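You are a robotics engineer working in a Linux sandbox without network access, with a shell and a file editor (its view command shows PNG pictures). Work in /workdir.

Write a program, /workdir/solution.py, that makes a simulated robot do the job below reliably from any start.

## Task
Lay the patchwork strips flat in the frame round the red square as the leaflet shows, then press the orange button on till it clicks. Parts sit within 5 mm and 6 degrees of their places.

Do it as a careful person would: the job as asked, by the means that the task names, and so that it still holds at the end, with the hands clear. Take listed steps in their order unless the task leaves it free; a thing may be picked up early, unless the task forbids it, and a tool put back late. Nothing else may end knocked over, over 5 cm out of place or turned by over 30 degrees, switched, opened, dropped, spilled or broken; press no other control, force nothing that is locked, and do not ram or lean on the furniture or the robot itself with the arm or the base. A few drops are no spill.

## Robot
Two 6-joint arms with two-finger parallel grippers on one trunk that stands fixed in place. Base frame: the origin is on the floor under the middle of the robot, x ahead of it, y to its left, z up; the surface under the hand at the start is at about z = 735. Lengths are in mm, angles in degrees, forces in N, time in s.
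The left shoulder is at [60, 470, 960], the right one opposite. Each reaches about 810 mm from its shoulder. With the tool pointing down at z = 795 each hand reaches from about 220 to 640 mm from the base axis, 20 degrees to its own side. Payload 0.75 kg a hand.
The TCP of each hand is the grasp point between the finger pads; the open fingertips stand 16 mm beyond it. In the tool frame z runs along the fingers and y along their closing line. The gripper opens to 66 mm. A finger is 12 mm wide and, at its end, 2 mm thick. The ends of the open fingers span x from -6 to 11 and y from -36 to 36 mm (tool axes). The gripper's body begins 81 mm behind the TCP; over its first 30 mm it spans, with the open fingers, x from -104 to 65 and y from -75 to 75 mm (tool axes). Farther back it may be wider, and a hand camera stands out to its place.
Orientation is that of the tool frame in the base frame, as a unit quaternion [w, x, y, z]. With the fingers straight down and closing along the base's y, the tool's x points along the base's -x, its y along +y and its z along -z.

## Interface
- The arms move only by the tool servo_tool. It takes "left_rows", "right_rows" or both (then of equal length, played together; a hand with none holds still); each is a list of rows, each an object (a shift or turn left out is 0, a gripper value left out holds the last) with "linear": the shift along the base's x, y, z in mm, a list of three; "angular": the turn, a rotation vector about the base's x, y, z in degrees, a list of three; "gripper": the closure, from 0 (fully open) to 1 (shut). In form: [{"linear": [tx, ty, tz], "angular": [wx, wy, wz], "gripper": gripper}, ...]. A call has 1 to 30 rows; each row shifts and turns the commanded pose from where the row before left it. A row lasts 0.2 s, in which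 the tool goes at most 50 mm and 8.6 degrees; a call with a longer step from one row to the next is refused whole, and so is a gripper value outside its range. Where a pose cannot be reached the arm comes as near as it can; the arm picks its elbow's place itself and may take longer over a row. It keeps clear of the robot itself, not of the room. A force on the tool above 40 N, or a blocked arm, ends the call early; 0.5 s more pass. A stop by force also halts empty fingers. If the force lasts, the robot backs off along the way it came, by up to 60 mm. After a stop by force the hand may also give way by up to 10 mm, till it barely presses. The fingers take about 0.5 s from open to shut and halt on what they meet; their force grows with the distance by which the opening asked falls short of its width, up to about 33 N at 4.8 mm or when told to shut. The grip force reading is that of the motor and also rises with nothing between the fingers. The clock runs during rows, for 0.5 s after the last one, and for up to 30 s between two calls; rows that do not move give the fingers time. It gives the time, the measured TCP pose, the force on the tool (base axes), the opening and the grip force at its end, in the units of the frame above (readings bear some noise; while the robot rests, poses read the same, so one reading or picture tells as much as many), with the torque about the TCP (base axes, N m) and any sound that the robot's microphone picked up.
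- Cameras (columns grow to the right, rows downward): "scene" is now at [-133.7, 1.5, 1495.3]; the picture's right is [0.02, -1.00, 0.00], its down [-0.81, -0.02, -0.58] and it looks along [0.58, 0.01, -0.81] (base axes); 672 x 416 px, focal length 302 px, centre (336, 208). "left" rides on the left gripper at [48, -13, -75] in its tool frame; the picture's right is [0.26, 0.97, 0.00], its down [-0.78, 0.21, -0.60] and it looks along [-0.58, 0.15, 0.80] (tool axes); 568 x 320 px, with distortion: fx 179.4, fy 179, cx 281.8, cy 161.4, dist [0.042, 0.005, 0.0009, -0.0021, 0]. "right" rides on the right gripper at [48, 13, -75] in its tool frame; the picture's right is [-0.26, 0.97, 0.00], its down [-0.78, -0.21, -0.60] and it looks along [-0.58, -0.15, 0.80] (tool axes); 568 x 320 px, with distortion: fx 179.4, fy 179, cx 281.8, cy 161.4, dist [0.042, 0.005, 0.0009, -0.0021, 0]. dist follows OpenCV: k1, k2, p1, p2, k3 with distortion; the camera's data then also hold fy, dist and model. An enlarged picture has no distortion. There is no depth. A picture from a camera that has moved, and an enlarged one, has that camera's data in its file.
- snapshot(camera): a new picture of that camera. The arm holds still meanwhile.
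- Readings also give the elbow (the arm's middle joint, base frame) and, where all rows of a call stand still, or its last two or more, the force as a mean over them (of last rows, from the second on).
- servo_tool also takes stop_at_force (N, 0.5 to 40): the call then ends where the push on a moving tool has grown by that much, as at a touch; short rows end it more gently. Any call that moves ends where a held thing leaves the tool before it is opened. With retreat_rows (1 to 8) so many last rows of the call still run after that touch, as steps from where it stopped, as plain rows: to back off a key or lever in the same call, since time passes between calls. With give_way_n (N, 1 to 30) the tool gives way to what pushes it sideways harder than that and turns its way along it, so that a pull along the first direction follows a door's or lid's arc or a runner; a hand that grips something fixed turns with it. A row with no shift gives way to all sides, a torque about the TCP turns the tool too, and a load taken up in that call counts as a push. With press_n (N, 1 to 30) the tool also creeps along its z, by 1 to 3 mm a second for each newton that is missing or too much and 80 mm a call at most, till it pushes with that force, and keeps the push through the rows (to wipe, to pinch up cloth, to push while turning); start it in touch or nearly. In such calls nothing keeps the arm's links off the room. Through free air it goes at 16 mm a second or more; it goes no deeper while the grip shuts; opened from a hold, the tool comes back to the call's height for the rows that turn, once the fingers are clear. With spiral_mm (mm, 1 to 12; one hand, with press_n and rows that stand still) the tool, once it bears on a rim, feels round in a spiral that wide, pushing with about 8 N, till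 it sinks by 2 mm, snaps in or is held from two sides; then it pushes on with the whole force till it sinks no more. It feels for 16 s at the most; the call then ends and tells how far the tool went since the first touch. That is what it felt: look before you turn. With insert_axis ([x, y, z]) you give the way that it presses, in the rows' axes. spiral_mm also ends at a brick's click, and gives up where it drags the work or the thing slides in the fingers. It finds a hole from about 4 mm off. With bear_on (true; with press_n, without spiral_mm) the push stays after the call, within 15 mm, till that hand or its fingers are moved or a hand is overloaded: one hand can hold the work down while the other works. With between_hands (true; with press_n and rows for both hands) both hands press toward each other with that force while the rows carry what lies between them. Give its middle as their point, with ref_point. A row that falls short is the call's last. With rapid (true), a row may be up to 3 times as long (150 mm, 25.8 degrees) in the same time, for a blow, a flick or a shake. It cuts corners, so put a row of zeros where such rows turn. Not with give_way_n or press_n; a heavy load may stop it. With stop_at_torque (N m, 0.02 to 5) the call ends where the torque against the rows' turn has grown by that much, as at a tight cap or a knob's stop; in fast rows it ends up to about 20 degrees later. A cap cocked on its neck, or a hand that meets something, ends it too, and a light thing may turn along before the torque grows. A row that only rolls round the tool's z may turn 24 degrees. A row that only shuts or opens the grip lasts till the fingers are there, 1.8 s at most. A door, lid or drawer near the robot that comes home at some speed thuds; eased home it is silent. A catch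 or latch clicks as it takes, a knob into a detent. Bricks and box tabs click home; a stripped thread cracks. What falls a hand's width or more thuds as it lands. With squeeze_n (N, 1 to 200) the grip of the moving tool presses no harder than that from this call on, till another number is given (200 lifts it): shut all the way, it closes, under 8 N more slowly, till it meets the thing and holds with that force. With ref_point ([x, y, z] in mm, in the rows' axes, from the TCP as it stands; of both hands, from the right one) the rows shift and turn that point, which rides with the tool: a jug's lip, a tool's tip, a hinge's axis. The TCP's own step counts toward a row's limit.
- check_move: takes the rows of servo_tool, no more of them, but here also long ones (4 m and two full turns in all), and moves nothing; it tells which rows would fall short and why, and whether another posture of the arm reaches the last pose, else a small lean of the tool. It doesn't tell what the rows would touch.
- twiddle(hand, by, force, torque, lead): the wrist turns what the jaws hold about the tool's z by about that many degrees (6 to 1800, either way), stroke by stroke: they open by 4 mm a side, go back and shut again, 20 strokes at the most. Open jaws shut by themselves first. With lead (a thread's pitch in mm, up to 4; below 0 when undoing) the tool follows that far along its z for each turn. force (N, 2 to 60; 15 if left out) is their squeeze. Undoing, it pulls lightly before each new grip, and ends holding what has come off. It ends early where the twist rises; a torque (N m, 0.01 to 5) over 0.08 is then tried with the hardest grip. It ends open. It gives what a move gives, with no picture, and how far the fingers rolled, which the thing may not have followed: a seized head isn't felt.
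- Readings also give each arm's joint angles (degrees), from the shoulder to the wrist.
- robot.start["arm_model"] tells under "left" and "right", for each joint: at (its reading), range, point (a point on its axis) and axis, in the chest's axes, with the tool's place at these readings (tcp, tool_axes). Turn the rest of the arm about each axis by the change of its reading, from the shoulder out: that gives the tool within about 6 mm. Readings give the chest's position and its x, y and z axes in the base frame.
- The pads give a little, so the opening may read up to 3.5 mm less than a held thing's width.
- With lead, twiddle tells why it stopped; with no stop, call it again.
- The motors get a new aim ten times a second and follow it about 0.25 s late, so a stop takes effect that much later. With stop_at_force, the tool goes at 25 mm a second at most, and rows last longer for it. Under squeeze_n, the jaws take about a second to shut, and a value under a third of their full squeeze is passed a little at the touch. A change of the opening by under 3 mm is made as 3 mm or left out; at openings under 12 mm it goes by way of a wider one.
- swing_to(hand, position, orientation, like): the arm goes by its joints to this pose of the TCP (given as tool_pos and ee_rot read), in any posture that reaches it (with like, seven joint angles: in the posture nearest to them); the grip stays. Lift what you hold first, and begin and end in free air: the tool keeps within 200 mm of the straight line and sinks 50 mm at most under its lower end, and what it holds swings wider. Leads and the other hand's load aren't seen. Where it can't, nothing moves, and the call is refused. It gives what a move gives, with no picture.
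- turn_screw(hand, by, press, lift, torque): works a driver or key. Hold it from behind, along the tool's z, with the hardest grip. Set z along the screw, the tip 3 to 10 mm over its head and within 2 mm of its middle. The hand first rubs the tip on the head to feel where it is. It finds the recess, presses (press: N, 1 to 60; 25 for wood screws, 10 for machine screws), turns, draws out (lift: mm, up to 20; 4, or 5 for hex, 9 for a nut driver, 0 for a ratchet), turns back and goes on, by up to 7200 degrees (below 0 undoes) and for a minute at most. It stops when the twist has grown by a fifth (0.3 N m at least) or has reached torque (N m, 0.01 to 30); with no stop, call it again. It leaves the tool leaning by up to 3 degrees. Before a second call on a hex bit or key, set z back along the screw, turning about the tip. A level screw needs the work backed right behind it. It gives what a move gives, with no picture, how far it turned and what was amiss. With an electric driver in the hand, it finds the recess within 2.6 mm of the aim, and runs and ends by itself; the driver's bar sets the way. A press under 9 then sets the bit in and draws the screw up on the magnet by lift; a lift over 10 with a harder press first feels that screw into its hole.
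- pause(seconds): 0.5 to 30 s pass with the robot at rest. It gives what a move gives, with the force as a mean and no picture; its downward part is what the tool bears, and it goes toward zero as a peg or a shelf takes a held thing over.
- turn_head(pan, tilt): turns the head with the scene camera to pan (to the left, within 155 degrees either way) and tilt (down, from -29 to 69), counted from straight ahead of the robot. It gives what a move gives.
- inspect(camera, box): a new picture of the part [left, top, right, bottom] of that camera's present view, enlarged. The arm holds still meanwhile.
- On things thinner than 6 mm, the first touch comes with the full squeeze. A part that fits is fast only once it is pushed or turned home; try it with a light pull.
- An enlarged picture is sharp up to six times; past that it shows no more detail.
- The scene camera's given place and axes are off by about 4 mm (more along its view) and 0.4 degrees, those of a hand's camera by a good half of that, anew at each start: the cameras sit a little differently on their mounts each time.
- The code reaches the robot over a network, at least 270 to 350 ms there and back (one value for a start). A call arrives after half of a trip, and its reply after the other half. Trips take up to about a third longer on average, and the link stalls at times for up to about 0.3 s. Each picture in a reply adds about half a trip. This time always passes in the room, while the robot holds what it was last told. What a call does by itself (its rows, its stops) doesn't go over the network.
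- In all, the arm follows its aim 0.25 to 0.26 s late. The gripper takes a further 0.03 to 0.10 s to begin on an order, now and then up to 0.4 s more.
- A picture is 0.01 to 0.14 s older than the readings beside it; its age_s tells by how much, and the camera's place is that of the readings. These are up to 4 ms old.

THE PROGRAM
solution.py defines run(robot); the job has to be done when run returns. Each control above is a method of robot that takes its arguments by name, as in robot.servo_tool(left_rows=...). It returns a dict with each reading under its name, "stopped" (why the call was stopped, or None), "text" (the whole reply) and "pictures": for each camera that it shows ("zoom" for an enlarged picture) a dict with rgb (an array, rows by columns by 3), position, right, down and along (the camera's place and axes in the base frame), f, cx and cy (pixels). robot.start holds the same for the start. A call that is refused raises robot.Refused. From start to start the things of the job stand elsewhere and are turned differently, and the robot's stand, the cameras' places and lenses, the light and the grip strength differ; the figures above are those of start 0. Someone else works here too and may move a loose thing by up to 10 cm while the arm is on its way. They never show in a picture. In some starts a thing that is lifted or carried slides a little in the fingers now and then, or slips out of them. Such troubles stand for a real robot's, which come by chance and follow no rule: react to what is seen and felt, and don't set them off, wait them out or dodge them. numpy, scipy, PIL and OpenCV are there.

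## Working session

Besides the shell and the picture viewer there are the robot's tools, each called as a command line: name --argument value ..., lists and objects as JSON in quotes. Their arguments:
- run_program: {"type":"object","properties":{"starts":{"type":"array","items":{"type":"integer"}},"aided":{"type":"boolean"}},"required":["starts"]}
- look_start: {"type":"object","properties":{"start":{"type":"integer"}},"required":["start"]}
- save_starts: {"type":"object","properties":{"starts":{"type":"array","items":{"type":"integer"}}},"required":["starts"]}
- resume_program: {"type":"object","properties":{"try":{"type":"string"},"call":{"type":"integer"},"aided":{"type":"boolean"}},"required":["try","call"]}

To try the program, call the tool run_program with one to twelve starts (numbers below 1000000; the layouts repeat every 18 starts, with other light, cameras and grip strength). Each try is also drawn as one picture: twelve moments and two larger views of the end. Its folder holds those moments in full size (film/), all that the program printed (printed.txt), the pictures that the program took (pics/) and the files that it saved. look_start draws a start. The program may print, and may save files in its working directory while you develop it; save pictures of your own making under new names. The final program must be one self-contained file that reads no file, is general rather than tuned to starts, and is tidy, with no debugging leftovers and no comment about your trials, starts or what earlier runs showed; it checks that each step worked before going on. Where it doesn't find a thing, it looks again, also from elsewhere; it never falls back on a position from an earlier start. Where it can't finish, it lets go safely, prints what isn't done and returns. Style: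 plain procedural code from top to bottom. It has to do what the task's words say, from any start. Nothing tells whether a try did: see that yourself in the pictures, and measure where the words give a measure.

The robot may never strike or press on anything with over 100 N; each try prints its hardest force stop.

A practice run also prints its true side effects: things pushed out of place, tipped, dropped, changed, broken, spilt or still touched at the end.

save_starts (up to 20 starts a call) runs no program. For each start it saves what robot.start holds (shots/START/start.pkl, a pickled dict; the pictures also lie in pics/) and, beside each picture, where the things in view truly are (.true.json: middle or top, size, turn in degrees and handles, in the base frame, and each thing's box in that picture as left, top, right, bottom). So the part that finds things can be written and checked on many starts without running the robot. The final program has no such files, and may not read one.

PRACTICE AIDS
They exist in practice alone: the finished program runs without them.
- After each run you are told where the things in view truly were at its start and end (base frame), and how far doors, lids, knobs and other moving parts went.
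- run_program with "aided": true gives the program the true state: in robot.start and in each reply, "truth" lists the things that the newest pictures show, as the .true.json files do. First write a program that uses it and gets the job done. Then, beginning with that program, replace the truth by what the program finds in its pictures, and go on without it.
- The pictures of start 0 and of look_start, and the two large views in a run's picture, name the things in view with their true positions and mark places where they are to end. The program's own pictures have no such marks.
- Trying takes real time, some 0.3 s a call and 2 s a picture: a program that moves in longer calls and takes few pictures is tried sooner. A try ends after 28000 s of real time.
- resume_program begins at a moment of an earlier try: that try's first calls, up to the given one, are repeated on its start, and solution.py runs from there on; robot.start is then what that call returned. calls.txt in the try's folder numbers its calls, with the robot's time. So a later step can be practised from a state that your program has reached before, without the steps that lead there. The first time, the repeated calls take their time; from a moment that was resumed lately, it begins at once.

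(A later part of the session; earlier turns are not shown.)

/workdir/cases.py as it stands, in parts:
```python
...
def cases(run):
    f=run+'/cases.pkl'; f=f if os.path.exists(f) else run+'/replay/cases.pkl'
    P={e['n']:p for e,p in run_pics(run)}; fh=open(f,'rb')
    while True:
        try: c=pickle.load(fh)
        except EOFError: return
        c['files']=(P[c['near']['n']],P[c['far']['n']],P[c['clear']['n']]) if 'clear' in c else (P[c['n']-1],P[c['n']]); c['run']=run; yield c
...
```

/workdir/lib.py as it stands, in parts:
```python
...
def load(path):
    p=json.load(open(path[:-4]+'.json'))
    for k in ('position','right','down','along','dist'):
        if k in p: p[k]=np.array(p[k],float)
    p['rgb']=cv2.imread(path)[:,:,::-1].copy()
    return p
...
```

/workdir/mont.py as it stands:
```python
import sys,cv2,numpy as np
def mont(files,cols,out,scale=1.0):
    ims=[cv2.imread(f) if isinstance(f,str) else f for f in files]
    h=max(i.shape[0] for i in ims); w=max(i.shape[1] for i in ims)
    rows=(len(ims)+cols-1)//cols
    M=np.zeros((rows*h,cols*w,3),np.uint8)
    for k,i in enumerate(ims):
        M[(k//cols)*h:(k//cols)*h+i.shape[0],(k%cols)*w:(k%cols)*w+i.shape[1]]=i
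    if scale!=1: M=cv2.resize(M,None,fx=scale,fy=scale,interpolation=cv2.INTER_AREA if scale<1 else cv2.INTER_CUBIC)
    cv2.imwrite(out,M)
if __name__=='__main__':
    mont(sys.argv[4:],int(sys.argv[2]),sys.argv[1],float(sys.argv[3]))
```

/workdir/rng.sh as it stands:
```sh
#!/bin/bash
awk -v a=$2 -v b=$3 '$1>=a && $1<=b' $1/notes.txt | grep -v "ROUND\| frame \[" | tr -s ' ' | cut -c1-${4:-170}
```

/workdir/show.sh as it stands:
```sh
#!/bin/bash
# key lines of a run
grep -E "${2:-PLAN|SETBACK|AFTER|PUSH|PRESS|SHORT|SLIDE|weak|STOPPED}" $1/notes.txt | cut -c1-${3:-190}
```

```bash
cd /workdir && ./show.sh runs/030_start53 "PLAN|SETBACK|AFTER|PUSH|SLIDE|found|SHOVE" 200 | sed -n 1,40p
```

```text
9   found blue 80 mm strip [651.  225.5 752.4] False 0.87 [1.3] ERR [-3.   3.5  3.4] yaw -0.8 tilt 1/0
9   found pink 60 mm strip [ 276.9 -143.3  750.3] False 0.47 [0.9] ERR [-3.1  4.7  5.3] yaw -1.7 tilt 4/90
9   found pink 60 mm strip [320.6 235.4 752.1] False 0.78 [0.9 1.  1.1] ERR [ 40.6 383.4   7.1] yaw 3.6 tilt 12/90
33 PLAN orange button left mat cost 3.52 direct inf grip [ 4. 30.  7.] slant 0 roll 0 [351.2 155.3]
36 SETBACK the orange button is not where it should be
41   found orange button [368.8   7.7 748. ] True 0.96 [1.3] 
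41 PLAN orange button right mat cost 3.5 direct inf grip [ -4.6 180.    7. ] slant 0 roll 0 [ 342.7 -173.2]
66 AFTER orange button False True 0.96
71 SLIDE -100.96
87   found orange button [ 341.9 -175.   748. ] True 0.92 [1.3] 
87 PLAN red square right frame cost -0.06 direct -0.06 grip [4.6 0.  7. ] slant 0 roll 0 [411.1  -6.4]
138 AFTER red square True [ 0.3  0.2 -0.1  0. ] 0.77
141 PLAN yellow 40 mm strip left frame cost 0.26 direct 0.26 grip [15.5  0.  21. ] slant 0 roll 0 [440.9  -6.4]
170 AFTER yellow 40 mm strip False [ 8.4 -2.5  5.  -0. ] 0.84
173 PUSH yellow 40 mm strip 0 [ 8.4 -2.4  5.1 -0. ]
193 AFTER yellow 40 mm strip False [ 0.5 -2.4  4.1  0. ] 0.82
196 PUSH yellow 40 mm strip 2 [ 0.5 -2.4  4.3  0. ]
213 AFTER yellow 40 mm strip True [0.3 0.5 0.7 0. ] 0.75
216 PLAN pink 60 mm strip left mat cost 3.95 direct inf grip [ -4.6 180.    7. ] slant 0 roll 0 [450.5 149.6]
219 SETBACK the pink 60 mm strip lies otherwise than it seemed
224 PLAN pink 60 mm strip left mat cost 9.34 direct inf grip [15.  0.  0.] slant 0 roll -90 [449.2 150.3]
227 SETBACK the pink 60 mm strip lies otherwise than it seemed
232 PLAN pink 60 mm strip left mat cost 4.29 direct inf grip [15.  0.  0.] slant 0 roll 0 [364.5 153.9]
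254 AFTER pink 60 mm strip False True 0.76
259   found pink 120 mm strip [404.9 138.6 753.1] False 0.83 [0.4 0.5 1. ] ERR [ 7.2 -4.6  4.1] yaw -0.2 tilt 1/0
259 PLAN pink 60 mm strip left frame cost 1.21 direct 1.21 grip [25.5  0.  21. ] slant 0 roll 0 [420.  -36.8]
289 AFTER pink 60 mm strip True [ 0.4  2.1 -2.  -0. ] 0.8
292   found pink 120 mm strip [ 278.4 -114.9  746.4] False 0.43 [0.4 0.4 0.5] ERR [-110.4  -79.    -9.6] yaw -87.7 tilt 12/0
292 PLAN teal 60 mm strip left frame cost 0.03 direct 0.03 grip [ 6.1  0.  14. ] slant 0 roll 0 [379.7 -16.1]
316 SETBACK the hand has come down on something
325   found teal 60 mm strip [545.3 368.7 749. ] True 0.83 [1.3] ERR [-0.4  0.8  0. ] yaw 0.1 tilt 0/0
325 PLAN teal 60 mm strip left frame cost 1.53 direct 1.53 grip [ 6.1  0.  14. ] slant 0 roll 0 [379.8 -16.2]
346 SETBACK the hand has come down on something
355   found teal 60 mm strip [541.  368.4 749. ] True 0.74 [1.2] ERR [-0.8  0.5  0. ] yaw -1.6 tilt 0/0
355 PLAN pink 60 mm strip right frame cost 0.12 direct 0.12 grip [-18.1 180.   14. ] slant 0 roll 0 [419.8 -36.1]
383 AFTER pink 60 mm strip True [ 0.8  2.6 -2.5 -0. ] 0.79
386 PLAN pink 60 mm strip right mat cost 11.84 direct 28.37 grip [-14.5 180.  -28. ] slant 0 roll 0 [ 443.6 -181.8]
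396 SETBACK the hand has come down on something
401 PUSH pink 60 mm strip 1 [ 1.1  6.4 -6.3 -0. ]
417 AFTER pink 60 mm strip True [ 0.2  2.8 -2.7 -0. ] 0.84
```

```bash
cd /workdir && sed -n '/^def ground_height/,$p' src/c_survey.py; grep -n "^def " src/c_survey.py src/b_fit.py | cut -c1-110
```

```text
def ground_height(bodies, piece, point):
    """The height of what a piece would lie on with its middle at this point."""
    below = [other["pose"][2, 3] + THICK / 2 for other in pieces(bodies) if other["name"] != piece["name"]
             and other["pose"] is not None and other["sure"] and beyond(other, other["size"][:2] / 2, point) < 3]
    if beyond(bodies["frame"], INNER, point) < 0:
        below.append(MAT_Z + FLOOR)
    return max(below + [MAT_Z if beyond(bodies["mat"], MAT / 2, point) < 0 else TABLE_Z])


def leaning_pose(bodies, piece, pose):
    """How the piece would come to rest on whatever lies below it."""
    foot, half = shift(*pose[:2, 3]) @ turn(z=yaw_of(pose)), piece["size"] / 2
    sole = np.mgrid[-1:1:41j, -1:1:15j, 0:1].reshape(3, -1).T * (half - 1.5)
    sole = sole[clearance(sole, [dict(piece, pose=np.eye(4))]) < -1]
    levels, normal = np.arange(TABLE_Z, MAT_Z + 45), Z
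    for _ in range(3):
        under = sole * np.sqrt(1 - normal ** 2) - half[2] * normal * [1, 1, 0]
        points = apply(foot, under)
        inside = clearance(points[:, None] + levels[:, None] * Z, located(bodies, but=piece)) < 0.1
        floor = np.where(beyond(bodies["frame"], OUTER, points) < 0, MAT_Z + FLOOR, TABLE_Z)
        # The lowest plane that is above all these points.
        plane = linprog(Z, -(under + Z), -np.maximum((inside * levels).max(1), floor), bounds=(None, None)).x
        normal = unit(np.r_[-plane[:2].clip(-1, 1), 1])
    tilt = np.degrees(np.arccos(normal[2])) * unit(np.cross(Z, normal))
    pose = foot @ shift(z=plane[2] + half[2] / normal[2]) @ turn(*tilt)
    return pose @ turn(z=np.degrees(np.arctan2(pose[2, 1], pose[2, 0] + 1e-3))) if piece["ring"] == 5 else pose


def loose_spread(view, piece, pose):
    """What one picture leaves open about a piece that may lean on something."""
    tip = min(8, 450 / piece["size"][0])
    spread = own_spread(pose, [2.5, 2.5, 0], [10, tip, tip / 2 + 1])
    spread[:3, 2] = 5 * unit(pose[:3, 3] - view["pose"][:3, 3])
    return spread


def corners_of(piece, pose):
    return apply(pose, corners(-piece["size"] / 2, piece["size"] / 2))


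def lies_level(bodies, piece, pose):
    """Whether a piece can lie flat there, and does not hang over the mat's edge or reach into something."""
    edge = beyond(bodies["mat"], MAT / 2, np.r_[corners_of(piece, pose), [pose[:3, 3]]])
    tipping = edge[-1] > -4 and edge.min() < 3 and beyond(bodies["frame"], INNER, pose[:3, 3]) > 0
    section = np.mgrid[-0.5:0.5:21j, -0.5:0.5:5j, -0.5:0].reshape(3, -1).T * (piece["size"] - [1, 1, 6])
    section = section[clearance(section, [dict(piece, pose=np.eye(4))]) < 0]
    certain = [body for body in located(bodies, but=piece) if body["sure"]]
    return not tipping and clearance(apply(pose, section), certain).min() > -2.9


def fit_lying(views, piece, pose, bodies):
    """Fits a piece near pose as lying flat, and failing that as lying aslant."""
    others = located(bodies, but=piece)
    length, _, thick = piece["size"]
    level = shift(*pose[:3, 3]) @ turn(z=yaw_of(pose))
    level = on_level(views[0], level, ground_height(bodies, piece, pose[:3, 3]) + thick / 2)
    flat = fit_body(views, dict(piece, pose=level), others,
                    own_spread(level, [4.5, 3, 0], [0, 0, 2 + 200 / length]))
    flat["sure"] = flat["support"] > 0.62 and lies_level(bodies, piece, flat["pose"])
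    if flat["sure"]:
        return flat
    start = on_level(views[0], flat["pose"], level[2, 3] + 4)
    if piece["ring"] == 5:
        return dict(flat, pose=leaning_pose(bodies, piece, start))
    return dict(fit_body(views, dict(piece, pose=start), others, loose_spread(views[0], piece, start)), sure=False)


def tint_error(views, piece, pose, others):
    """How far the colour seen where the piece should be is from its own, in units of what is usual."""
    points = apply(pose, np.mgrid[-0.42:0.43:0.06, -0.25:0.26:0.125, 0.2:0.3].reshape(3, -1).T * piece["size"])
    own, errors = np.array(TINTS[piece["colour"]]), []
    for view in views:
        colours = colours_at(view, points)
        colours[hidden(view["pose"][:3, 3], points + [0, 0, 5], others + view["covers"])] = np.nan
        tints = tint(colours.reshape(-1, 5, 3).mean(1))[:, :2] - view["grey"]
        errors += [e for e in np.linalg.norm(tints - own, axis=1) if np.isfinite(e)]
    return np.mean(errors) / (0.09 + 0.3 * np.linalg.norm(own)) if errors else 0.0


def find_piece(views, plan, bodies, piece, ruled_out):
    """Searches all the table but where the things ruled out are seen; returns the best fit."""
    others = located(bodies, but=piece)
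    length, width, _ = piece["size"]
    evidence = likeness(plan, piece["colour"])
    local = apply(inverse(bodies["mat"]["pose"]), plan["points"])
    off_mat = beyond(bodies["mat"], MAT / 2, plan["points"])
    covered = np.zeros(evidence.shape, np.uint8)
    for body in ruled_out:
        for solid in body["solids"] if body["name"] != "mat" else []:
            shadow = [on_level(views[0], shift(*p), MAT_Z + 8)[:2, 3] for p in apply(body["pose"], solid["points"])]
            cells = np.rint((shadow - plan["points"][0, 0, :2]) / CELL).astype(np.int32)
            cv2.fillConvexPoly(covered, cv2.convexHull(cells[:, ::-1].copy()), 1)
    if piece["colour"] in ("white", "cream"):
        on_wood = beyond(bodies["frame"], OUTER, plan["points"]) < 0
        bare = (off_mat < -7) & ~on_wood
        woven = ramp(plan["texture"] - on_wood, 0.3, 1.3)
        light = plan["tints"][..., 2]
        plain = bare & plan["seen"] & ~ndimage.binary_dilation(covered, iterations=4)
        usual = ndimage.median_filter(filled(light, plain), footprint=(np.indices((41, 41)) % 5).sum(0) == 0)
        evidence *= np.where(bare, ramp(light - usual, 0.15, 0.4) * (0.5 + 0.5 * woven), woven)
    evidence = evidence * (1 - covered)
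    pattern = [(0, 0, length - 2, width - 2, 1)] + [patch for side in (-1, 1) for patch in (
        (side * (length / 2 + 13), 0, 8, width - 4, -0.3), (0, side * (width / 2 + 15), length, 6, -0.25))]
    bonus = -0.15 * ramp(off_mat, 0, 100) - 1.0 * ((off_mat > 140) | (local[..., 0] < -MAT[0] / 2 - 30))
    fits = [{"pose": None, "sure": False, "support": 0.0, "merit": 0.45}]
    matches = best_matches(plan, evidence, pattern, np.arange(0, 360 / piece["turns"], 5), 3, bonus)
    for score, pose in matches:
        if score > max(0.15, matches[0][0] - 0.3):
            fit = fit_lying(views, piece, pose @ shift(z=8), bodies)
            fit["merit"] = fit["support"] + 0.5 * score - 0.2 * tint_error(views, piece, fit["pose"], others)
            fit["merit"] -= sum(0.15 for spot in piece["misses"] if np.linalg.norm(fit["pose"][:3, 3] - spot) < 30)
            fit["score"] = score  # dev
            fits.append(fit)
    for fit in fits: fit["all"] = sorted([round(f["merit"], 2) for f in fits[1:]])  # dev
    return max(fits, key=lambda fit: fit["merit"])

src/c_survey.py:7:def flat_spread(shift_mm, turn_deg):
src/c_survey.py:11:def own_spread(pose, shifts, turns):
src/c_survey.py:16:def recentred(spread, pose, origin):
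src/c_survey.py:21:def plan_view(views):
src/c_survey.py:39:def filled(values, known):
src/c_survey.py:44:def likeness(plan, colour):
src/c_survey.py:55:def best_matches(plan, evidence, patches, yaws, count=1, bonus=0.0):
src/c_survey.py:76:def find_mat(views, plan, bodies):
src/c_survey.py:98:def mat_grey(view, bodies):
src/c_survey.py:108:def find_frame(views, plan, bodies):
src/c_survey.py:121:def find_leaflet(plan, bodies):
src/c_survey.py:131:def on_level(view, pose, z):
src/c_survey.py:137:def ground_height(bodies, piece, point):
src/c_survey.py:146:def leaning_pose(bodies, piece, pose):
src/c_survey.py:165:def loose_spread(view, piece, pose):
src/c_survey.py:173:def corners_of(piece, pose):
src/c_survey.py:177:def lies_level(bodies, piece, pose):
src/c_survey.py:187:def fit_lying(views, piece, pose, bodies):
src/c_survey.py:204:def tint_error(views, piece, pose, others):
src/c_survey.py:216:def find_piece(views, plan, bodies, piece, ruled_out):
src/b_fit.py:7:def as_view(picture):
src/b_fit.py:18:def moved_view(view, motion):
src/b_fit.py:23:def project(view, points):
src/b_fit.py:36:def colours_at(view, points):
src/b_fit.py:43:def tint(rgb):
src/b_fit.py:49:def outline(eye, body):
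src/b_fit.py:72:def lever(points, normals, origin):
src/b_fit.py:77:def either_side(profile, widths):
src/b_fit.py:86:def contrast(inside, outside):
src/b_fit.py:92:def scan_edges(view, body, spread, bodies, origin, scale):
src/b_fit.py:131:def search_edges(effect, step, score):
src/b_fit.py:151:def match_edges(scans, start, search):
src/b_fit.py:171:def about(origin, twist):
src/b_fit.py:176:def fit_edges(links, bodies, origin):
src/b_fit.py:194:def support(trusts):
src/b_fit.py:199:def fit_body(views, body, bodies, spread):
```

```bash
cd /workdir && ./show.sh runs/030_start45 "PLAN|SETBACK|AFTER|PUSH|SLIDE|SHOVE|rival|weak|found|WIDE" 170 | awk '$1>380' | sed -n 1,60p
```

```text
384 PLAN yellow 100 mm strip right frame cost 0.04 direct 0.04 grip [ -6.1 180.   14. ] slant 0 roll 0 [463.1 -75. ]
412 AFTER yellow 100 mm strip True [-0.9 -1.   1.  -0. ] 0.91
415 PLAN green 100 mm strip right mat cost 3.36 direct inf grip [3. 0. 0.] slant 0 roll 0 [ 483.3 -228.5]
436 AFTER green 100 mm strip False True 0.86
441 PLAN green 100 mm strip right frame cost -0.02 direct -0.02 grip [4.6 0.  7. ] slant 0 roll 0 [404.3 -33.1]
469 AFTER green 100 mm strip True [ 1.  -1.3  1.4  0. ] 0.81
472 PLAN purple 120 mm strip right frame cost 2.32 direct 2.32 grip [-20.8 180.   28. ] slant 0 roll 0 [455.9  25.5]
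511 AFTER purple 120 mm strip True [-1.  -0.   0.1  0. ] 0.87
514 PLAN pink 120 mm strip left frame cost 2.66 direct 2.66 grip [44.8  0.  28. ] slant 0 roll 0 [524.5 -26.4]
548 AFTER pink 120 mm strip True [-0.6  0.1 -0.   0. ] 0.92
551 PLAN white 140 mm strip right frame cost -0.03 direct -0.03 grip [4.6 0.  7. ] slant 0 roll 0 [462.5 -94.8]
583 AFTER white 140 mm strip True [-0.2  0.4 -0.4 -0. ] 0.86
586 PLAN blue 140 mm strip left mat cost 4.43 direct inf grip [-15.5   0.  -28. ] slant 0 roll 0 [501.1 147.1]
610 AFTER blue 140 mm strip False True 0.9
615 PLAN blue 140 mm strip left frame cost 0.04 direct 0.04 grip [ -6.1 180.   14. ] slant 0 roll 0 [384.2 -32.5]
645 AFTER blue 140 mm strip True [ 0.7 -1.1  1.2 -0. ] 0.86
648 PLAN teal 160 mm strip left frame cost 0.97 direct 0.97 grip [-32.8 180.   28. ] slant 0 roll 0 [456.4  45.5]
680 AFTER teal 160 mm strip True [-0.4 -0.6  0.6  0. ] 0.83
683 PLAN yellow 160 mm strip right frame cost 2.01 direct 2.01 grip [44.8  0.  28. ] slant 0 roll 0 [544.5 -27.1]
717 AFTER yellow 160 mm strip True [ 0.7  0.3 -0.3  0. ] 0.77
720   weak yellow 160 mm strip 0.62 False
720   rival yellow 100 mm strip 0.7 0.11 True [-0.2 -0.   0. ] ERR [-1.3 -1.5  0. ] yaw -0.2 tilt 0/0
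720   weak cream 80 mm strip 0.81 False
720   found yellow 160 mm strip [470.5  63.9 756. ] True 0.8 [0.6 0.6 0.7] ERR [-76.   89.4  -7. ] yaw -89.9 tilt 0/38
720   found cream 80 mm strip [504.9 -27.5 756. ] True 0.67 [0.3 0.4 0.8] ERR [-0.5 -0.9  0. ] yaw 0.6 tilt 0/0
720 PLAN yellow 160 mm strip left mat cost 18.07 direct 40.49 grip [-66.1 180.  -21. ] slant 8 roll 0 [486.8 150.7]
730 SETBACK the hand has come down on something
735   found yellow 160 mm strip [465.1  64.  756. ] True 0.78 [0.6 0.6 0.7] ERR [-81.3  93.5  -3. ] yaw 89.0 tilt 0/29
735   rival purple 120 mm strip 0.69 0.11 True [-16.   1.   0.] ERR [-0.3 -0.1  0. ] yaw -0.2 tilt 0/0
735   weak green 100 mm strip 0.33 False
735   weak cream 80 mm strip 0.71 False
735   weak red square 0.45 False
735   found green 100 mm strip [391.6 -32.9 774.1] False 0.51 [0.6 0.8] ERR [-13.9   0.5  18.1] yaw 0.2 tilt 1/0
735   found red square [454.6 -25.4 756. ] True 0.9 [1.1] ERR [-0.8 -1.   0. ] yaw 0.5 tilt 0/0
735   found cream 80 mm strip [ 405.1 -112.4  759.3] False 0.64 [0.4 0.6 0.8] ERR [-99.3 -84.9   3.3] yaw 89.7 tilt 6/0
735 PLAN cream 80 mm strip right mat cost 10.49 direct inf grip [ -9.9 180.   35. ] slant 0 roll 0 [ 435.2 -202.5]
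744 SETBACK the hand has come down on something
749   found green 100 mm strip [391.1 -32.5 774.9] False 0.56 [0.6 0.8] ERR [-28.1   1.1  18.9] yaw -0.1 tilt 4/0
749   found cream 80 mm strip [ 393.7 -111.2  759.1] False 0.69 [0.4 0.5 0.8] ERR [-125.5  -82.6    3.1] yaw 89.1 tilt 11/0
749 SHOVE cream 80 mm strip [ 1. -0.  0.] 130.0
765   found cream 80 mm strip [486.6 -47.2 776.8] False 0.58 [0.5 0.7 0.8] ERR [-25.7 -19.   20.8] yaw 0.3 tilt 2/0
765 PLAN cream 80 mm strip left mat cost 5.7 direct inf grip [ 9.9  0.  35. ] slant 0 roll 0 [458.  159.3]
768 SETBACK the cream 80 mm strip lies otherwise than it seemed
773   found cream 80 mm strip [504.8 -28.7 756. ] True 0.76 [0.5 0.8 0.9] ERR [-0.2 -0.9  0. ] yaw 0.5 tilt 0/0
773 PLAN green 100 mm strip left mat cost 3.72 direct inf grip [20.8  0.  28. ] slant 0 roll 0 [473.5 131.2]
779 SETBACK the green 100 mm strip lies otherwise than it seemed
784 PLAN green 100 mm strip left mat cost 9.22 direct inf grip [-5.9  0.  14. ] slant 0 roll -90 [444.3 145. ]
794 SETBACK the green 100 mm strip is not in the fingers
799   found green 100 mm strip [404.  -32.8 756. ] True 0.62 [0.6 0.7 0.8] ERR [-0.9  0.1  0. ] yaw 0.1 tilt 0/0
799 SHOVE yellow 160 mm strip [ 1. -0.  0.] 80.0
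813   found yellow 160 mm strip [472.6  63.9 756. ] True 0.82 [0.5 0.6 0.7] ERR [-74.3  93.8  -3. ] yaw 89.1 tilt 0/28
813 PLAN yellow 160 mm strip left mat cost 18.86 direct inf grip [-66.1 180.  -21. ] slant 8 roll 0 [470.1 135.7]
824 SETBACK the hand has come down on something
829   found yellow 160 mm strip [541.8 -34.  759.1] False 0.89 [0.9 1.  1.2] ERR [-3.2 -0.1  3.1] yaw 0.4 tilt 4/0
829   found red square [451.7 -25.5 760.6] False 0.95 [1.3] ERR [-4.3 -0.6  4.6] yaw 0.2 tilt 1/0
829   weak green 100 mm strip 0.26 False
829   weak cream 80 mm strip 0.81 False
829   weak yellow 40 mm strip 0.39 True
829   rival yellow 40 mm strip 0.39 0.42 True [-12.    0.5   0. ] ERR [-0.4 -0.2  0. ] yaw -1.0 tilt 0/0
829   found green 100 mm strip [401.1 -33.4 761.7] False 0.75 [0.8 1. ] ERR [-4.9 -0.4  5.7] yaw -0.1 tilt 5/0
```

```bash
cd /workdir && ./rng.sh runs/030_start45 700 720 190; python3 mont.py pics/m.png 2 0.9 runs/030_start45/round0683.jpg runs/030_start45/round0720.jpg runs/030_start45/round0735.jpg runs/030_start45/round0829.jpg
```

```text
700 miss [-0.6 -0.5 -1.2 -0.4 0. -0. ] -1.6
702 look [-0.1 -0.1 0.1 0.3 0.2 0. ] marks 0.72/209 fing 0.44/21 piece 0.70/17 0.75/49 g 0 [0.74, 0.73] [-0.4 0.1 -0.1 -0. 0.5 0.1] ERR [ 5.7 -2.4 -5.8] yaw -0.4 tilt 1/1
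703 miss [-1.2 0.2 1.7 0. 0.1 0. ] -0.4
704 miss [-1. -0.8 -2.1 -0.1 0.4 0.1] -0.8
705 miss [ 0.7 0.8 -0.3 0.2 -0.3 -0.1] -1.7
705 > low 10.0 think [-0.9 8.3 9.9] true [-2.7 10. 15. ] yaw 0.6 tilt 2 F [12.5 7.8 -1.7]
706 miss [ 0.9 0.3 0.2 0.3 -0.1 0.2] -1.0
706 > snug think [-0.4 -2.8 10.5] true [-2.4 -1. 16. ] yaw 0.6 tilt 2 F [15.8 10.2 -1. ]
707 miss [-0.9 -0.3 3.5 0.1 0.1 0.2] 1.4
708 miss [-0.7 -0.6 2.7 0.1 0.3 0.1] -0.6
709 miss [-0.7 -0.4 0.8 0. 0.3 0.2] -1.9
709 > easy think [ 0.4 -2.5 9.9] true [-1.4 -1. 15. ] yaw 0.6 tilt 2 F [-2. -1.4 -1.9]
710 > free true [-1.5 2. 7. ] yaw -0.4 tilt 38 F [11.2 7.7 -2.2]
715 travel 19 0.0
717 look [-5.8 0.7 3.2 -0.5 -0.4 0.6] marks 0.77/267 fing 0.69/30 piece 0.68/29 0.84/42 g 2 [0.79, 0.81, 0.77, 0.55, 0.45, 0.58] [ 0.6 -0.3 -0.2 -0.1 -2.4 -0.1] ERR [-1.5 -1.9 -7.2] yaw 0.4 
717 AFTER yellow 160 mm strip True [ 0.7 0.3 -0.3 0. ] 0.77
720 weak yellow 160 mm strip 0.62 False
720 rival yellow 100 mm strip 0.7 0.11 True [-0.2 -0. 0. ] ERR [-1.3 -1.5 0. ] yaw -0.2 tilt 0/0
720 wide cream 80 mm strip 0.81 [19.4 -1. 0. 0. 0. -0.6] ERR [19.4 -1.4 0. ] yaw 0.3 tilt 0/0
720 weak cream 80 mm strip 0.81 False
720 found yellow 160 mm strip [470.5 63.9 756. ] True 0.8 [0.6 0.6 0.7] ERR [-76. 89.4 -7. ] yaw -89.9 tilt 0/38
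720 found cream 80 mm strip [504.9 -27.5 756. ] True 0.67 [0.3 0.4 0.8] ERR [-0.5 -0.9 0. ] yaw 0.6 tilt 0/0
720 PLAN yellow 160 mm strip left mat cost 18.07 direct 40.49 grip [-66.1 180. -21. ] slant 8 roll 0 [486.8 150.7]
720 travel 19 0.0
```

View /workdir/pics/m.png

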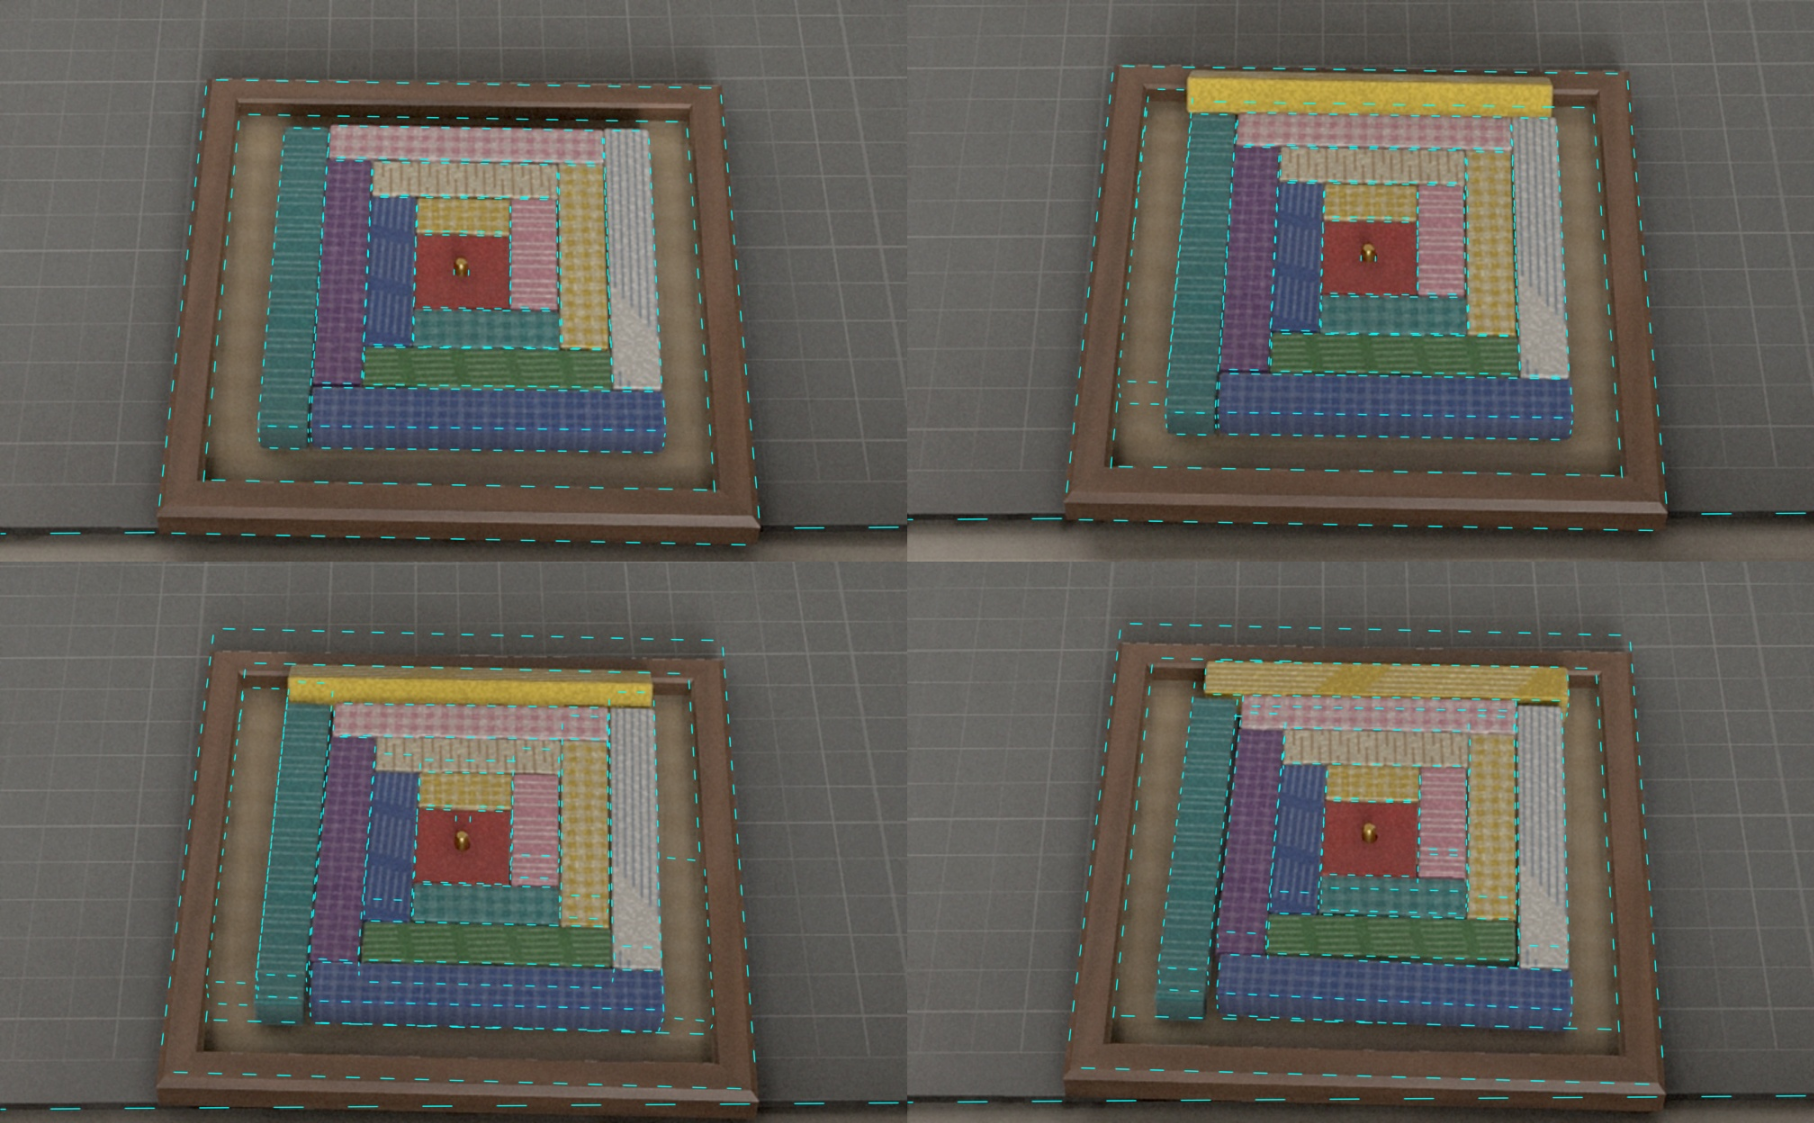

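```bash
cd /workdir && ./rng.sh runs/030_start45 684 699 200 | grep -v miss; sed -n '/^def plan_view/,/^def find_mat/p;/^def find_frame/,/^def find_leaflet/p' src/c_survey.py; python3 mont.py pics/m.png 1 1.1 runs/030_start45/look0698.jpg runs/030_start45/look0702.jpg; ls runs/030_start45/look069*; ./show.sh runs/030_start45 "cream 80" 170 | awk '$1>900' | head -20
```

```text
686 look [ 1.9 -0.9 2.3 -0.5 -0.4 0.1] marks 0.74/31 fing 0.95/15 piece 0.89/30 0.81/54 g 1 [0.89, 0.84, 0.57] [-0.4 1.7 0. -0. 1.9 0.1] ERR [ 0.1 -1.9 0. ] yaw -0.2 tilt 2/0
689 look [-0.5 -0.1 0.3 -0.1 0.1 -0.1] marks 0.70/27 fing 0.95/15 piece 0.90/27 0.81/51 g 1 [0.87, 0.84, 0.56] [ 0. 0.2 -0.1 -0. 1.8 0. ] ERR [ 0.1 -1.7 -0.1] yaw -0.1 tilt 2/0
693 shut 18.3 depth 7.73
694 travel 27 0.0
698 look [ 5.4 0.2 -4.2 0.5 1.1 -0.4] marks 0.72/232 fing 0.61/20 piece 0.76/17 0.73/48 g 0 [0.74, 0.7] [-0.5 0.1 -0.6 -0.2 0.6 0.4] ERR [ 4.9 -1.6 -5.3] yaw 0.1 tilt 5/4
def plan_view(views):
    """The table from above: place, tint and fine texture of each cell."""
    fine = np.mgrid[190:880:CELL / 2, -680:680:CELL / 2, MAT_Z + 8:MAT_Z + 9][..., 0].transpose(1, 2, 0)
    colours = np.full(fine.shape, np.nan, np.float32)
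    for view in views:
        colours = np.where(np.isnan(colours), colours_at(view, fine), colours)
    seen = ndimage.binary_erosion(np.isfinite(colours[..., 0]), iterations=4)
    colours = np.nan_to_num(colours)
    light = ndimage.gaussian_filter(tint(colours)[..., 2], 0.5)
    detail = ndimage.uniform_filter(abs(light - ndimage.median_filter(light, 7)), 3)
    detail = ndimage.median_filter(detail[::2, ::2], 5)
    grain = np.percentile(detail[seen[::2, ::2]], 25)
    texture = (detail - 1.3 * grain) / (0.006 + 0.7 * grain)
    tints = tint(cv2.GaussianBlur(colours, (0, 0), 1.3))[::2, ::2]
    tints[..., :2] -= views[0]["grey"]
    return {"points": fine[::2, ::2], "tints": tints, "texture": texture, "seen": seen[::2, ::2]}


def filled(values, known):
    """The values, with the nearest known one in each cell that is not known."""
    return values[tuple(ndimage.distance_transform_edt(~known, return_distances=False, return_indices=True))]


def likeness(plan, colour):
    """How much each cell looks like the colour, be it paled by bright light or deepened by shade."""
    tints, own = plan["tints"][..., :2], np.array(TINTS[colour])
    size = np.linalg.norm(own)
    if size == 0:
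        return bell(np.linalg.norm(tints, axis=-1), 0.11) * plan["seen"]
    share = tints @ own / size ** 2
    aside = np.linalg.norm(tints - share[..., None] * own, axis=-1)
    return bell(aside, 0.04 + 0.14 * size) * ramp(share, 0.25, 0.65) * ramp(share, 2.0, 1.45) * plan["seen"]


def best_matches(plan, evidence, patches, yaws, count=1, bonus=0.0):
    """Poses at which a pattern of weighted patches (x, y, length, width, weight) fits the evidence best."""
    radius = int(max(np.hypot(abs(x) + a / 2, abs(y) + b / 2) for x, y, a, b, _ in patches) / CELL) + 1
    cells = np.mgrid[-radius:radius + 1, -radius:radius + 1, 0:1][..., 0].transpose(1, 2, 0) * CELL
    scores = []
    for yaw in yaws:
        local = apply(turn(z=-yaw), cells)
        kernel = np.zeros(local.shape[:2])
        for x, y, a, b, weight in patches:
            patch = ramp((abs(local[..., :2] - [x, y]) - [a / 2, b / 2]).max(-1), CELL / 2, -CELL / 2)
            kernel += weight * patch / patch.sum()
        scores.append(cv2.filter2D(evidence.astype(np.float32), -1, kernel, borderType=cv2.BORDER_CONSTANT))
    score, yaw = np.max(scores, 0) + bonus, np.array(yaws)[np.argmax(scores, 0)]
    found = []
    for _ in range(count):
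        at = np.unravel_index(score.argmax(), score.shape)
        found.append((score[at], shift(*plan["points"][at][:2], MAT_Z) @ turn(z=yaw[at])))
        score[np.linalg.norm(plan["points"] - plan["points"][at], axis=-1) < 22] = -9
    return found


def find_mat(views, plan, bodies):
def find_frame(views, plan, bodies):
    frame = bodies["frame"]
    walls = [patch for side in (-1, 1) for patch in
             ((side * 108, 0, 14, 230, 0.25), (0, side * 108, 230, 14, 0.25),
              (side * 135, 0, 12, 230, -0.15), (0, side * 130, 230, 12, -0.15))]
    off_mat = beyond(bodies["mat"], MAT / 2, plan["points"]) > 0
    _, pose = best_matches(plan, likeness(plan, "brown"), walls, np.arange(-44, 45, 2), bonus=-1.0 * off_mat)[0]
    fit = fit_body(views, dict(frame, pose=pose), [], flat_spread(4, 1.5))
    if fit["support"] < 0.3:
        raise Setback("the frame is not to be seen")
    return fit["pose"]


def find_leaflet(plan, bodies):
runs/030_start45/look0698.jpg
975   wide cream 80 mm strip 0.74 [19.9 -1.4  0.   0.   0.   0.4] ERR [18.8 -1.6  0. ] yaw 1.0 tilt 0/0
975   weak cream 80 mm strip 0.74 False
975   found cream 80 mm strip [503.4 -31.9 760.4] False 0.93 [0.5 0.9 1.1] ERR [-3.7 -0.6  4.4] yaw 0.1 tilt 7/0
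1002 PLAN cream 80 mm strip left mat cost 15.61 direct inf grip [-14.1   0.   35. ] slant -8 roll 0 [478.  138.9]
1005 SETBACK the cream 80 mm strip lies otherwise than it seemed
1010   rival cream 80 mm strip 0.59 0.13 True [ -0.3 -89.7   0. ] ERR [ -1.1 -89.9   0. ] yaw 89.7 tilt 0/0
1010 PLAN cream 80 mm strip right mat cost 13.13 direct 29.44 grip [-21.5 180.  -42. ] slant 0 roll 0 [ 626.1 -218.7]
1017 SETBACK the cream 80 mm strip lies otherwise than it seemed
1022 PLAN cream 80 mm strip right mat cost 25.48 direct inf grip [28.6  0.   7. ] slant 0 roll -90 [ 537.5 -390.1]
1025 SETBACK the cream 80 mm strip lies otherwise than it seemed
1030 PLAN cream 80 mm strip right mat cost 13.96 direct 31.29 grip [-19.2   0.   28. ] slant 0 roll 0 [ 464.5 -347.3]
1047   found cream 80 mm strip [503.5 -31.9 760.3] False 0.92 [0.5 0.5 1.1] ERR [-3.6 -0.5  4.3] yaw 1.1 tilt 6/0
1068 PLAN cream 80 mm strip left mat cost 16.73 direct inf grip [-17.5 180.  -42. ] slant -8 roll 0 [505.3 146.2]
1071 SETBACK the cream 80 mm strip lies otherwise than it seemed
1076   wide cream 80 mm strip 0.72 [19.4 -1.   0.   0.   0.   0.3] ERR [19.  -1.2  0. ] yaw 1.0 tilt 0/0
1076   weak cream 80 mm strip 0.72 False
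1076   found cream 80 mm strip [504.1 -31.1 759.6] False 0.94 [0.4 0.6 1.1] ERR [-3.  -0.4  3.6] yaw 1.2 tilt 7/0
1076 PLAN cream 80 mm strip right mat cost 16.85 direct inf grip [-31. 180.   0.] slant -16 roll 0 [ 540.9 -349.6]
1079 SETBACK the cream 80 mm strip lies otherwise than it seemed
1115   wide cream 80 mm strip 0.75 [20.  -0.7  0.   0.   0.   0.4] ERR [19.  -0.9  0. ] yaw 0.8 tilt 0/0
```

View /workdir/pics/m.png

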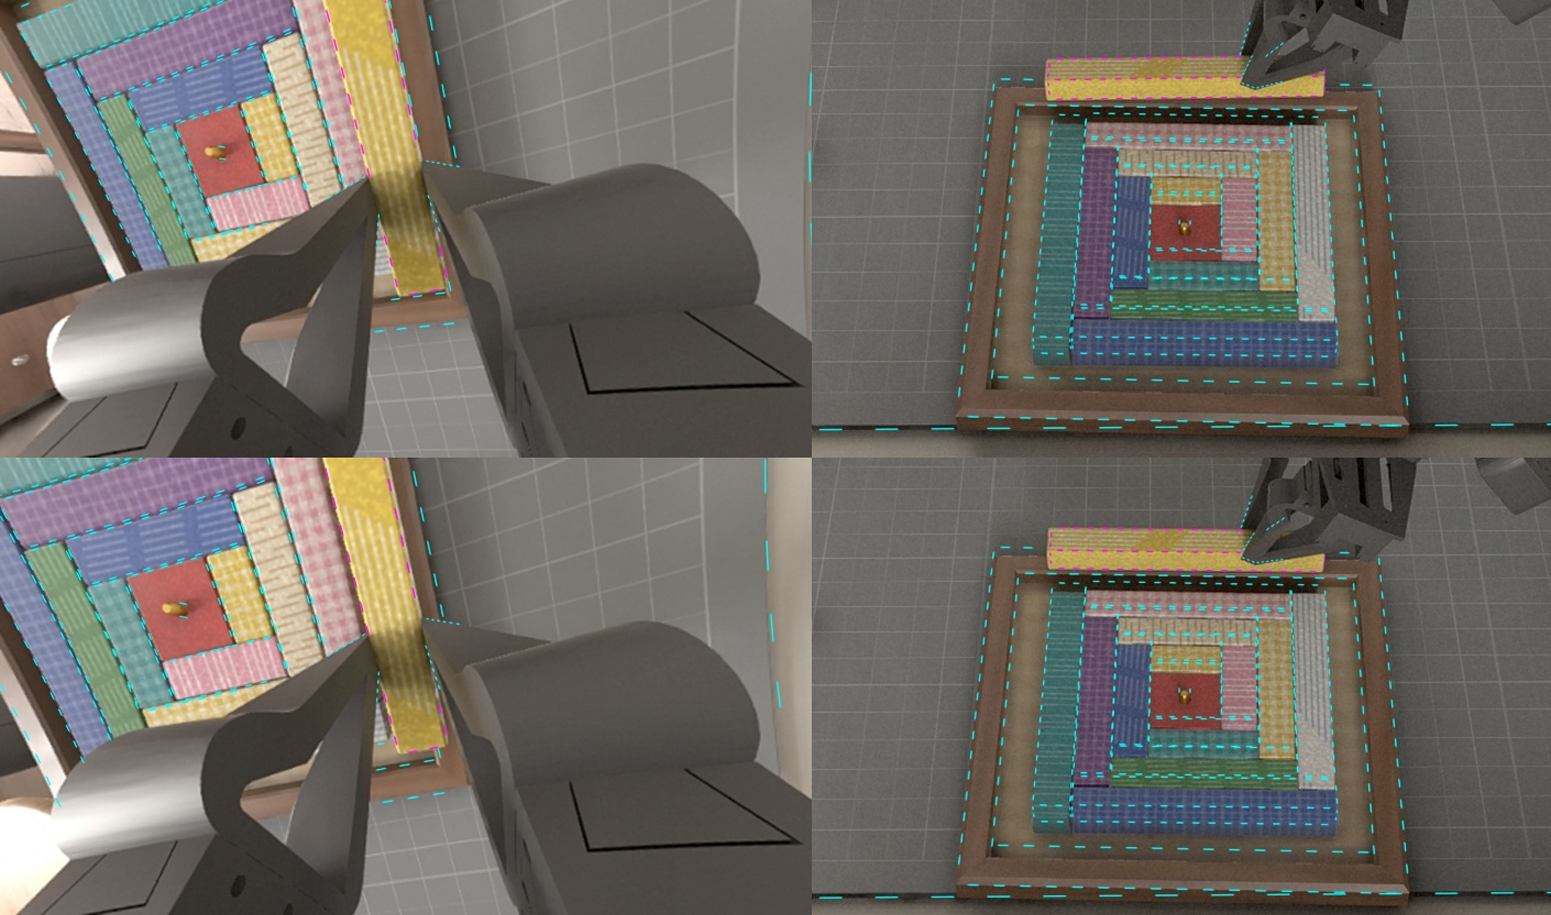

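```bash
cd /workdir && cat rounds.py; cat dev.py | head -60; sed -n 1,58p src/b_fit.py
```

```text
from cases import *
def rounds(run):
    """recorded look_rounds: views, close view, bodies (frame as noted, laid pieces at their places), truth offsets"""
    c=next(cases(run)); P={e['n']:(e,p) for e,p in run_pics(run)}
    for l in open(run+'/notes.txt'):
        m=re.match(r'(\d+) ROUND frame \[(.*?)\] (\S+)(.*)',l)
        if not m: continue
        n=int(m[1]); B=make_bodies()
        for k in('mat','leaflet'): B[k].update(pose=c['poses'][k][0],sure=k=='mat')
        B['frame'].update(pose=shift(*map(float,m[2].split()),MAT_Z)@turn(z=float(m[3])),sure=True)
        view=lambda k:dict(as_view(load(P[k][1])),pose=c['far']['pose'],grey=c['far']['grey'])
        k=n-1
        while P[k][0]['kw']['box'][2]-P[k][0]['kw']['box'][0]<200: k-=1
        T=P[n][0]['out'].get('truth') or []; fr=[t for t in T if t['name'].startswith('patchwork')]; true={}
        for p in pieces(B):
            if ' %s%d('%(p['colour'][:2],p['size'][0]) in m[4]:
                p.update(pose=place_of(B,p),sure=True,laid=True)
                for t in T:
                    if fr and t['name'].split()[0]==p['colour'] and abs(max(t['size'])-p['size'][0])<3:
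                        F=shift(*fr[0]['centre'][:2],MAT_Z)@turn(z=float(m[3])); true[p['name']]=(apply(inverse(F@p['place']),t['centre']),t['tilt'])
        yield dict(n=n,B=B,views=lambda k=k:[view(k-1),view(k)],close=lambda n=n:view(n),true=true,frame=fr[0] if fr else None)
import glob,pickle,re,json,time,sys
import lib
from lib import load,save
from mont import mont
for _f in sorted(glob.glob('/workdir/src/[a-y]_*.py')): exec(compile(open(_f).read(),_f,'exec'))
np.set_printoptions(precision=2,suppress=True,linewidth=200)
def truth_bodies(things):
    B=[]
    for t in things:
        c=t['name'].split()[0]; s=t['size']
        if c=='patchwork': B.append(dict(name='frame',colour='brown',solids=frame_solids(),pose=shift(*t['centre'][:2],MAT_Z)@turn(z=t['yaw']+90),tilt=0))
        elif c=='orange': pass
        else: B.append(dict(name=f'{c} {int(s[0])}',colour=c,size=np.array(s),cloth=True,solids=[block(s,1.5)],pose=shift(*t['centre'])@turn(z=t['yaw']),tilt=t['tilt']))
    return B
def shot_truth(s):
    T={}
    for c in ['scene','left','right']:
        for t in json.load(open(f'/workdir/shots/{s%18}/pics/000_{c}.true.json'))['things']: T[(t['name'],tuple(t['size']))]=t
    return list(T.values())
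def draw(view,bodies,k=2,occl=True,gamma=.7):
    im=cv2.resize((255*(view['rgb']/255)**gamma).astype(np.uint8),None,fx=k,fy=k,interpolation=cv2.INTER_CUBIC)
    eye=view['pose'][:3,3]
    for b in bodies:
        m,h,n,cr=outline(eye,b); rim=~cr
        ok=~hidden(eye,m,[o for o in bodies if o is not b]+(view['covers'] if not any(b is c for c in view['covers']) else []),2.5) if occl else np.ones(len(m),bool)
        A=(project(view,m-h*.6)+.5)*k-.5; B=(project(view,m+h*.6)+.5)*k-.5
        for a,c,r in zip(A[ok],B[ok],rim[ok]):
            if abs(a).max()<4000 and abs(c).max()<4000: cv2.line(im,tuple((a*16).astype(int)),tuple((c*16).astype(int)),(0,255,255) if r else (255,0,255),1,cv2.LINE_AA,4)
    return im[:,:,::-1]
import kin
def tool_T(r,h):
    p,R=kin.pose(r,h); T=shift(*p); T[:3,:3]=R; return T
def run_pics(run):
    L=[e for e in pickle.load(open(f'{run}/log.pkl','rb')) if e['name'] in('snapshot','inspect')]
    fs=sorted(glob.glob(f'{run}/pics/*.png'),key=lambda f:int(f.split('/')[-1].split('_')[0]))[-len(L):]
    return list(zip(L,fs))

# ---------------------------------------------------------------- fitting models to pictures

SCAN = 32              # samples to either side of an edge


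def as_view(picture):
    pose = np.eye(4)
    pose[:3] = np.array([picture[key] for key in ("right", "down", "along", "position")], float).T
    pose[:3, :3] = Rotation.from_matrix(pose[:3, :3]).as_matrix()
    return {"rgb": np.asarray(picture["rgb"], np.float32), "pose": pose, "grey": np.zeros(2),
            "n": BOT.n if "BOT" in globals() else 0,  # dev
            "f": np.array([picture["f"], picture.get("fy", picture["f"])]),
            "centre": np.array([picture["cx"], picture["cy"]]) - 0.5,
            "dist": np.array(picture.get("dist", np.zeros(5)), float), "covers": []}


def moved_view(view, motion):
    covers = [dict(cover, pose=motion @ cover["pose"]) for cover in view["covers"]]
    return dict(view, pose=motion @ view["pose"], covers=covers)


def project(view, points):
    """Pixels of points; far outside the picture for those behind the camera."""
    local = apply(inverse(view["pose"]), points)
    depth = np.maximum(local[..., 2], 0.2 * np.linalg.norm(local, axis=-1))
    x, y = local[..., 0] / depth, local[..., 1] / depth
    k1, k2, p1, p2, k3 = view["dist"]
    r = x * x + y * y
    gain = 1 + r * (k1 + r * (k2 + r * k3))
    bent = np.stack([x * gain + 2 * p1 * x * y + p2 * (r + 2 * x * x),
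                     y * gain + p1 * (r + 2 * y * y) + 2 * p2 * x * y], -1)
    return np.where(local[..., 2:] > 0, bent * view["f"] + view["centre"], -9999)


def colours_at(view, points):
    """Colours at an array of points; NaN outside the picture."""
    pixels = project(view, points).astype(np.float32).reshape(len(points), -1, 2)
    colours = cv2.remap(view["rgb"], pixels, None, cv2.INTER_LINEAR, borderValue=(np.nan,) * 3)
    return colours.reshape(np.shape(points))


def tint(rgb):
    """Log ratios of red and blue to green, and log brightness."""
    log = np.log(rgb + 6.0)
    return np.stack([log[..., 0] - log[..., 1], log[..., 2] - log[..., 1], log.mean(-1)], -1)


def outline(eye, body):
    """Pieces of the body's edges that face the eye: middle, half length, normal, and whether a crease."""
    start = apply(inverse(body["pose"]), eye)
    found = []
    for solid in body["solids"]:
        middle, half, first, second = solid["edges"].transpose(1, 0, 2)
        sight = unit(start - middle)
        facing = np.sort([(first * sight).sum(1), (second * sight).sum(1)], axis=0)
        # Cloth that is seen at a grazing angle does not show its colour.
        grazing = 0.2 * body.get("cloth", False)
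```

```bash
cd /workdir && cat > t50.py <<'E'
import glob,pickle,re,numpy as np
for r in sorted(glob.glob('runs/02[67]_*')+glob.glob('runs/030_*')):
    L={e['n']:e for e in pickle.load(open(r+'/log.pkl','rb'))}
    from cases import cases
    errs=[]
    for c in cases(r):
        t=[t for t in L[c['far']['n']]['out'].get('truth') or [] if t['name'].startswith('patchwork')]
        P=c['poses']['frame'][0]
        if t and np.abs(np.linalg.inv(P)@c['tool'][:,3])[:2].max()<131: errs.append([c['n'],*(P[:2,3]-t[0]['centre'][:2])])
    e=np.array(errs); d=e[:,1:]-np.median(e[:,1:],0); bad=np.linalg.norm(d,axis=1)>2.5
    print(r[5:],len(e),bad.sum(),[(int(n),*np.round(x).astype(int).tolist()) for n,x in zip(e[bad,0],d[bad])][:6])
E
python3 t50.py
```

```text
026_start11 67 2 [(786, 0, 15), (790, 0, 15)]
026_start14 65 0 []
026_start15 66 0 []
026_start18 72 0 []
026_start19 66 0 []
026_start21 68 0 []
026_start24 78 0 []
026_start28 83 0 []
026_start29 66 2 [(794, 0, 15), (797, 0, 15)]
026_start4 79 0 []
026_start7 69 0 []
026_start9 71 4 [(388, 0, -3), (388, 0, -3), (863, 0, -3), (866, 0, -3)]
027_start112 62 0 []
027_start20 84 2 [(969, 1, 15), (973, 1, 15)]
027_start223 77 7 [(444, 11, 0), (729, 11, 0), (735, 11, 0), (744, 11, 0), (747, 11, 0), (754, 11, 0)]
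027_start26 71 2 [(850, 0, -15), (854, 0, -15)]
027_start30 69 0 []
027_start31 72 0 []
027_start333 75 4 [(829, 0, 15), (832, 0, 15), (843, 0, 15), (843, 0, 15)]
027_start34 71 0 []
027_start35 63 0 []
027_start41 88 3 [(466, 7, 0), (592, 7, 0), (596, 8, 0)]
027_start460 122 2 [(1293, 0, 15), (1296, 0, 15)]
027_start5072 63 0 []
030_start36 66 0 []
030_start37 83 1 [(690, 7, 0)]
030_start39 88 0 []
030_start40 100 20 [(721, 12, 0), (721, 12, 0), (729, 12, 0), (729, 12, 0), (732, 12, 0), (740, 12, 0)]
030_start42 58 0 []
030_start43 68 0 []
030_start45 130 8 [(698, 7, 0), (702, 7, 0), (738, 14, 0), (741, 7, 0), (752, 7, 0), (755, 7, 0)]
030_start47 75 0 []
030_start48 107 2 [(1011, 0, 15), (1014, 0, 15)]
030_start50 78 1 [(864, 0, -15)]
030_start53 154 0 []
030_start64 77 4 [(793, 0, 16), (793, 0, 16), (805, 0, 15), (805, 0, 15)]
```

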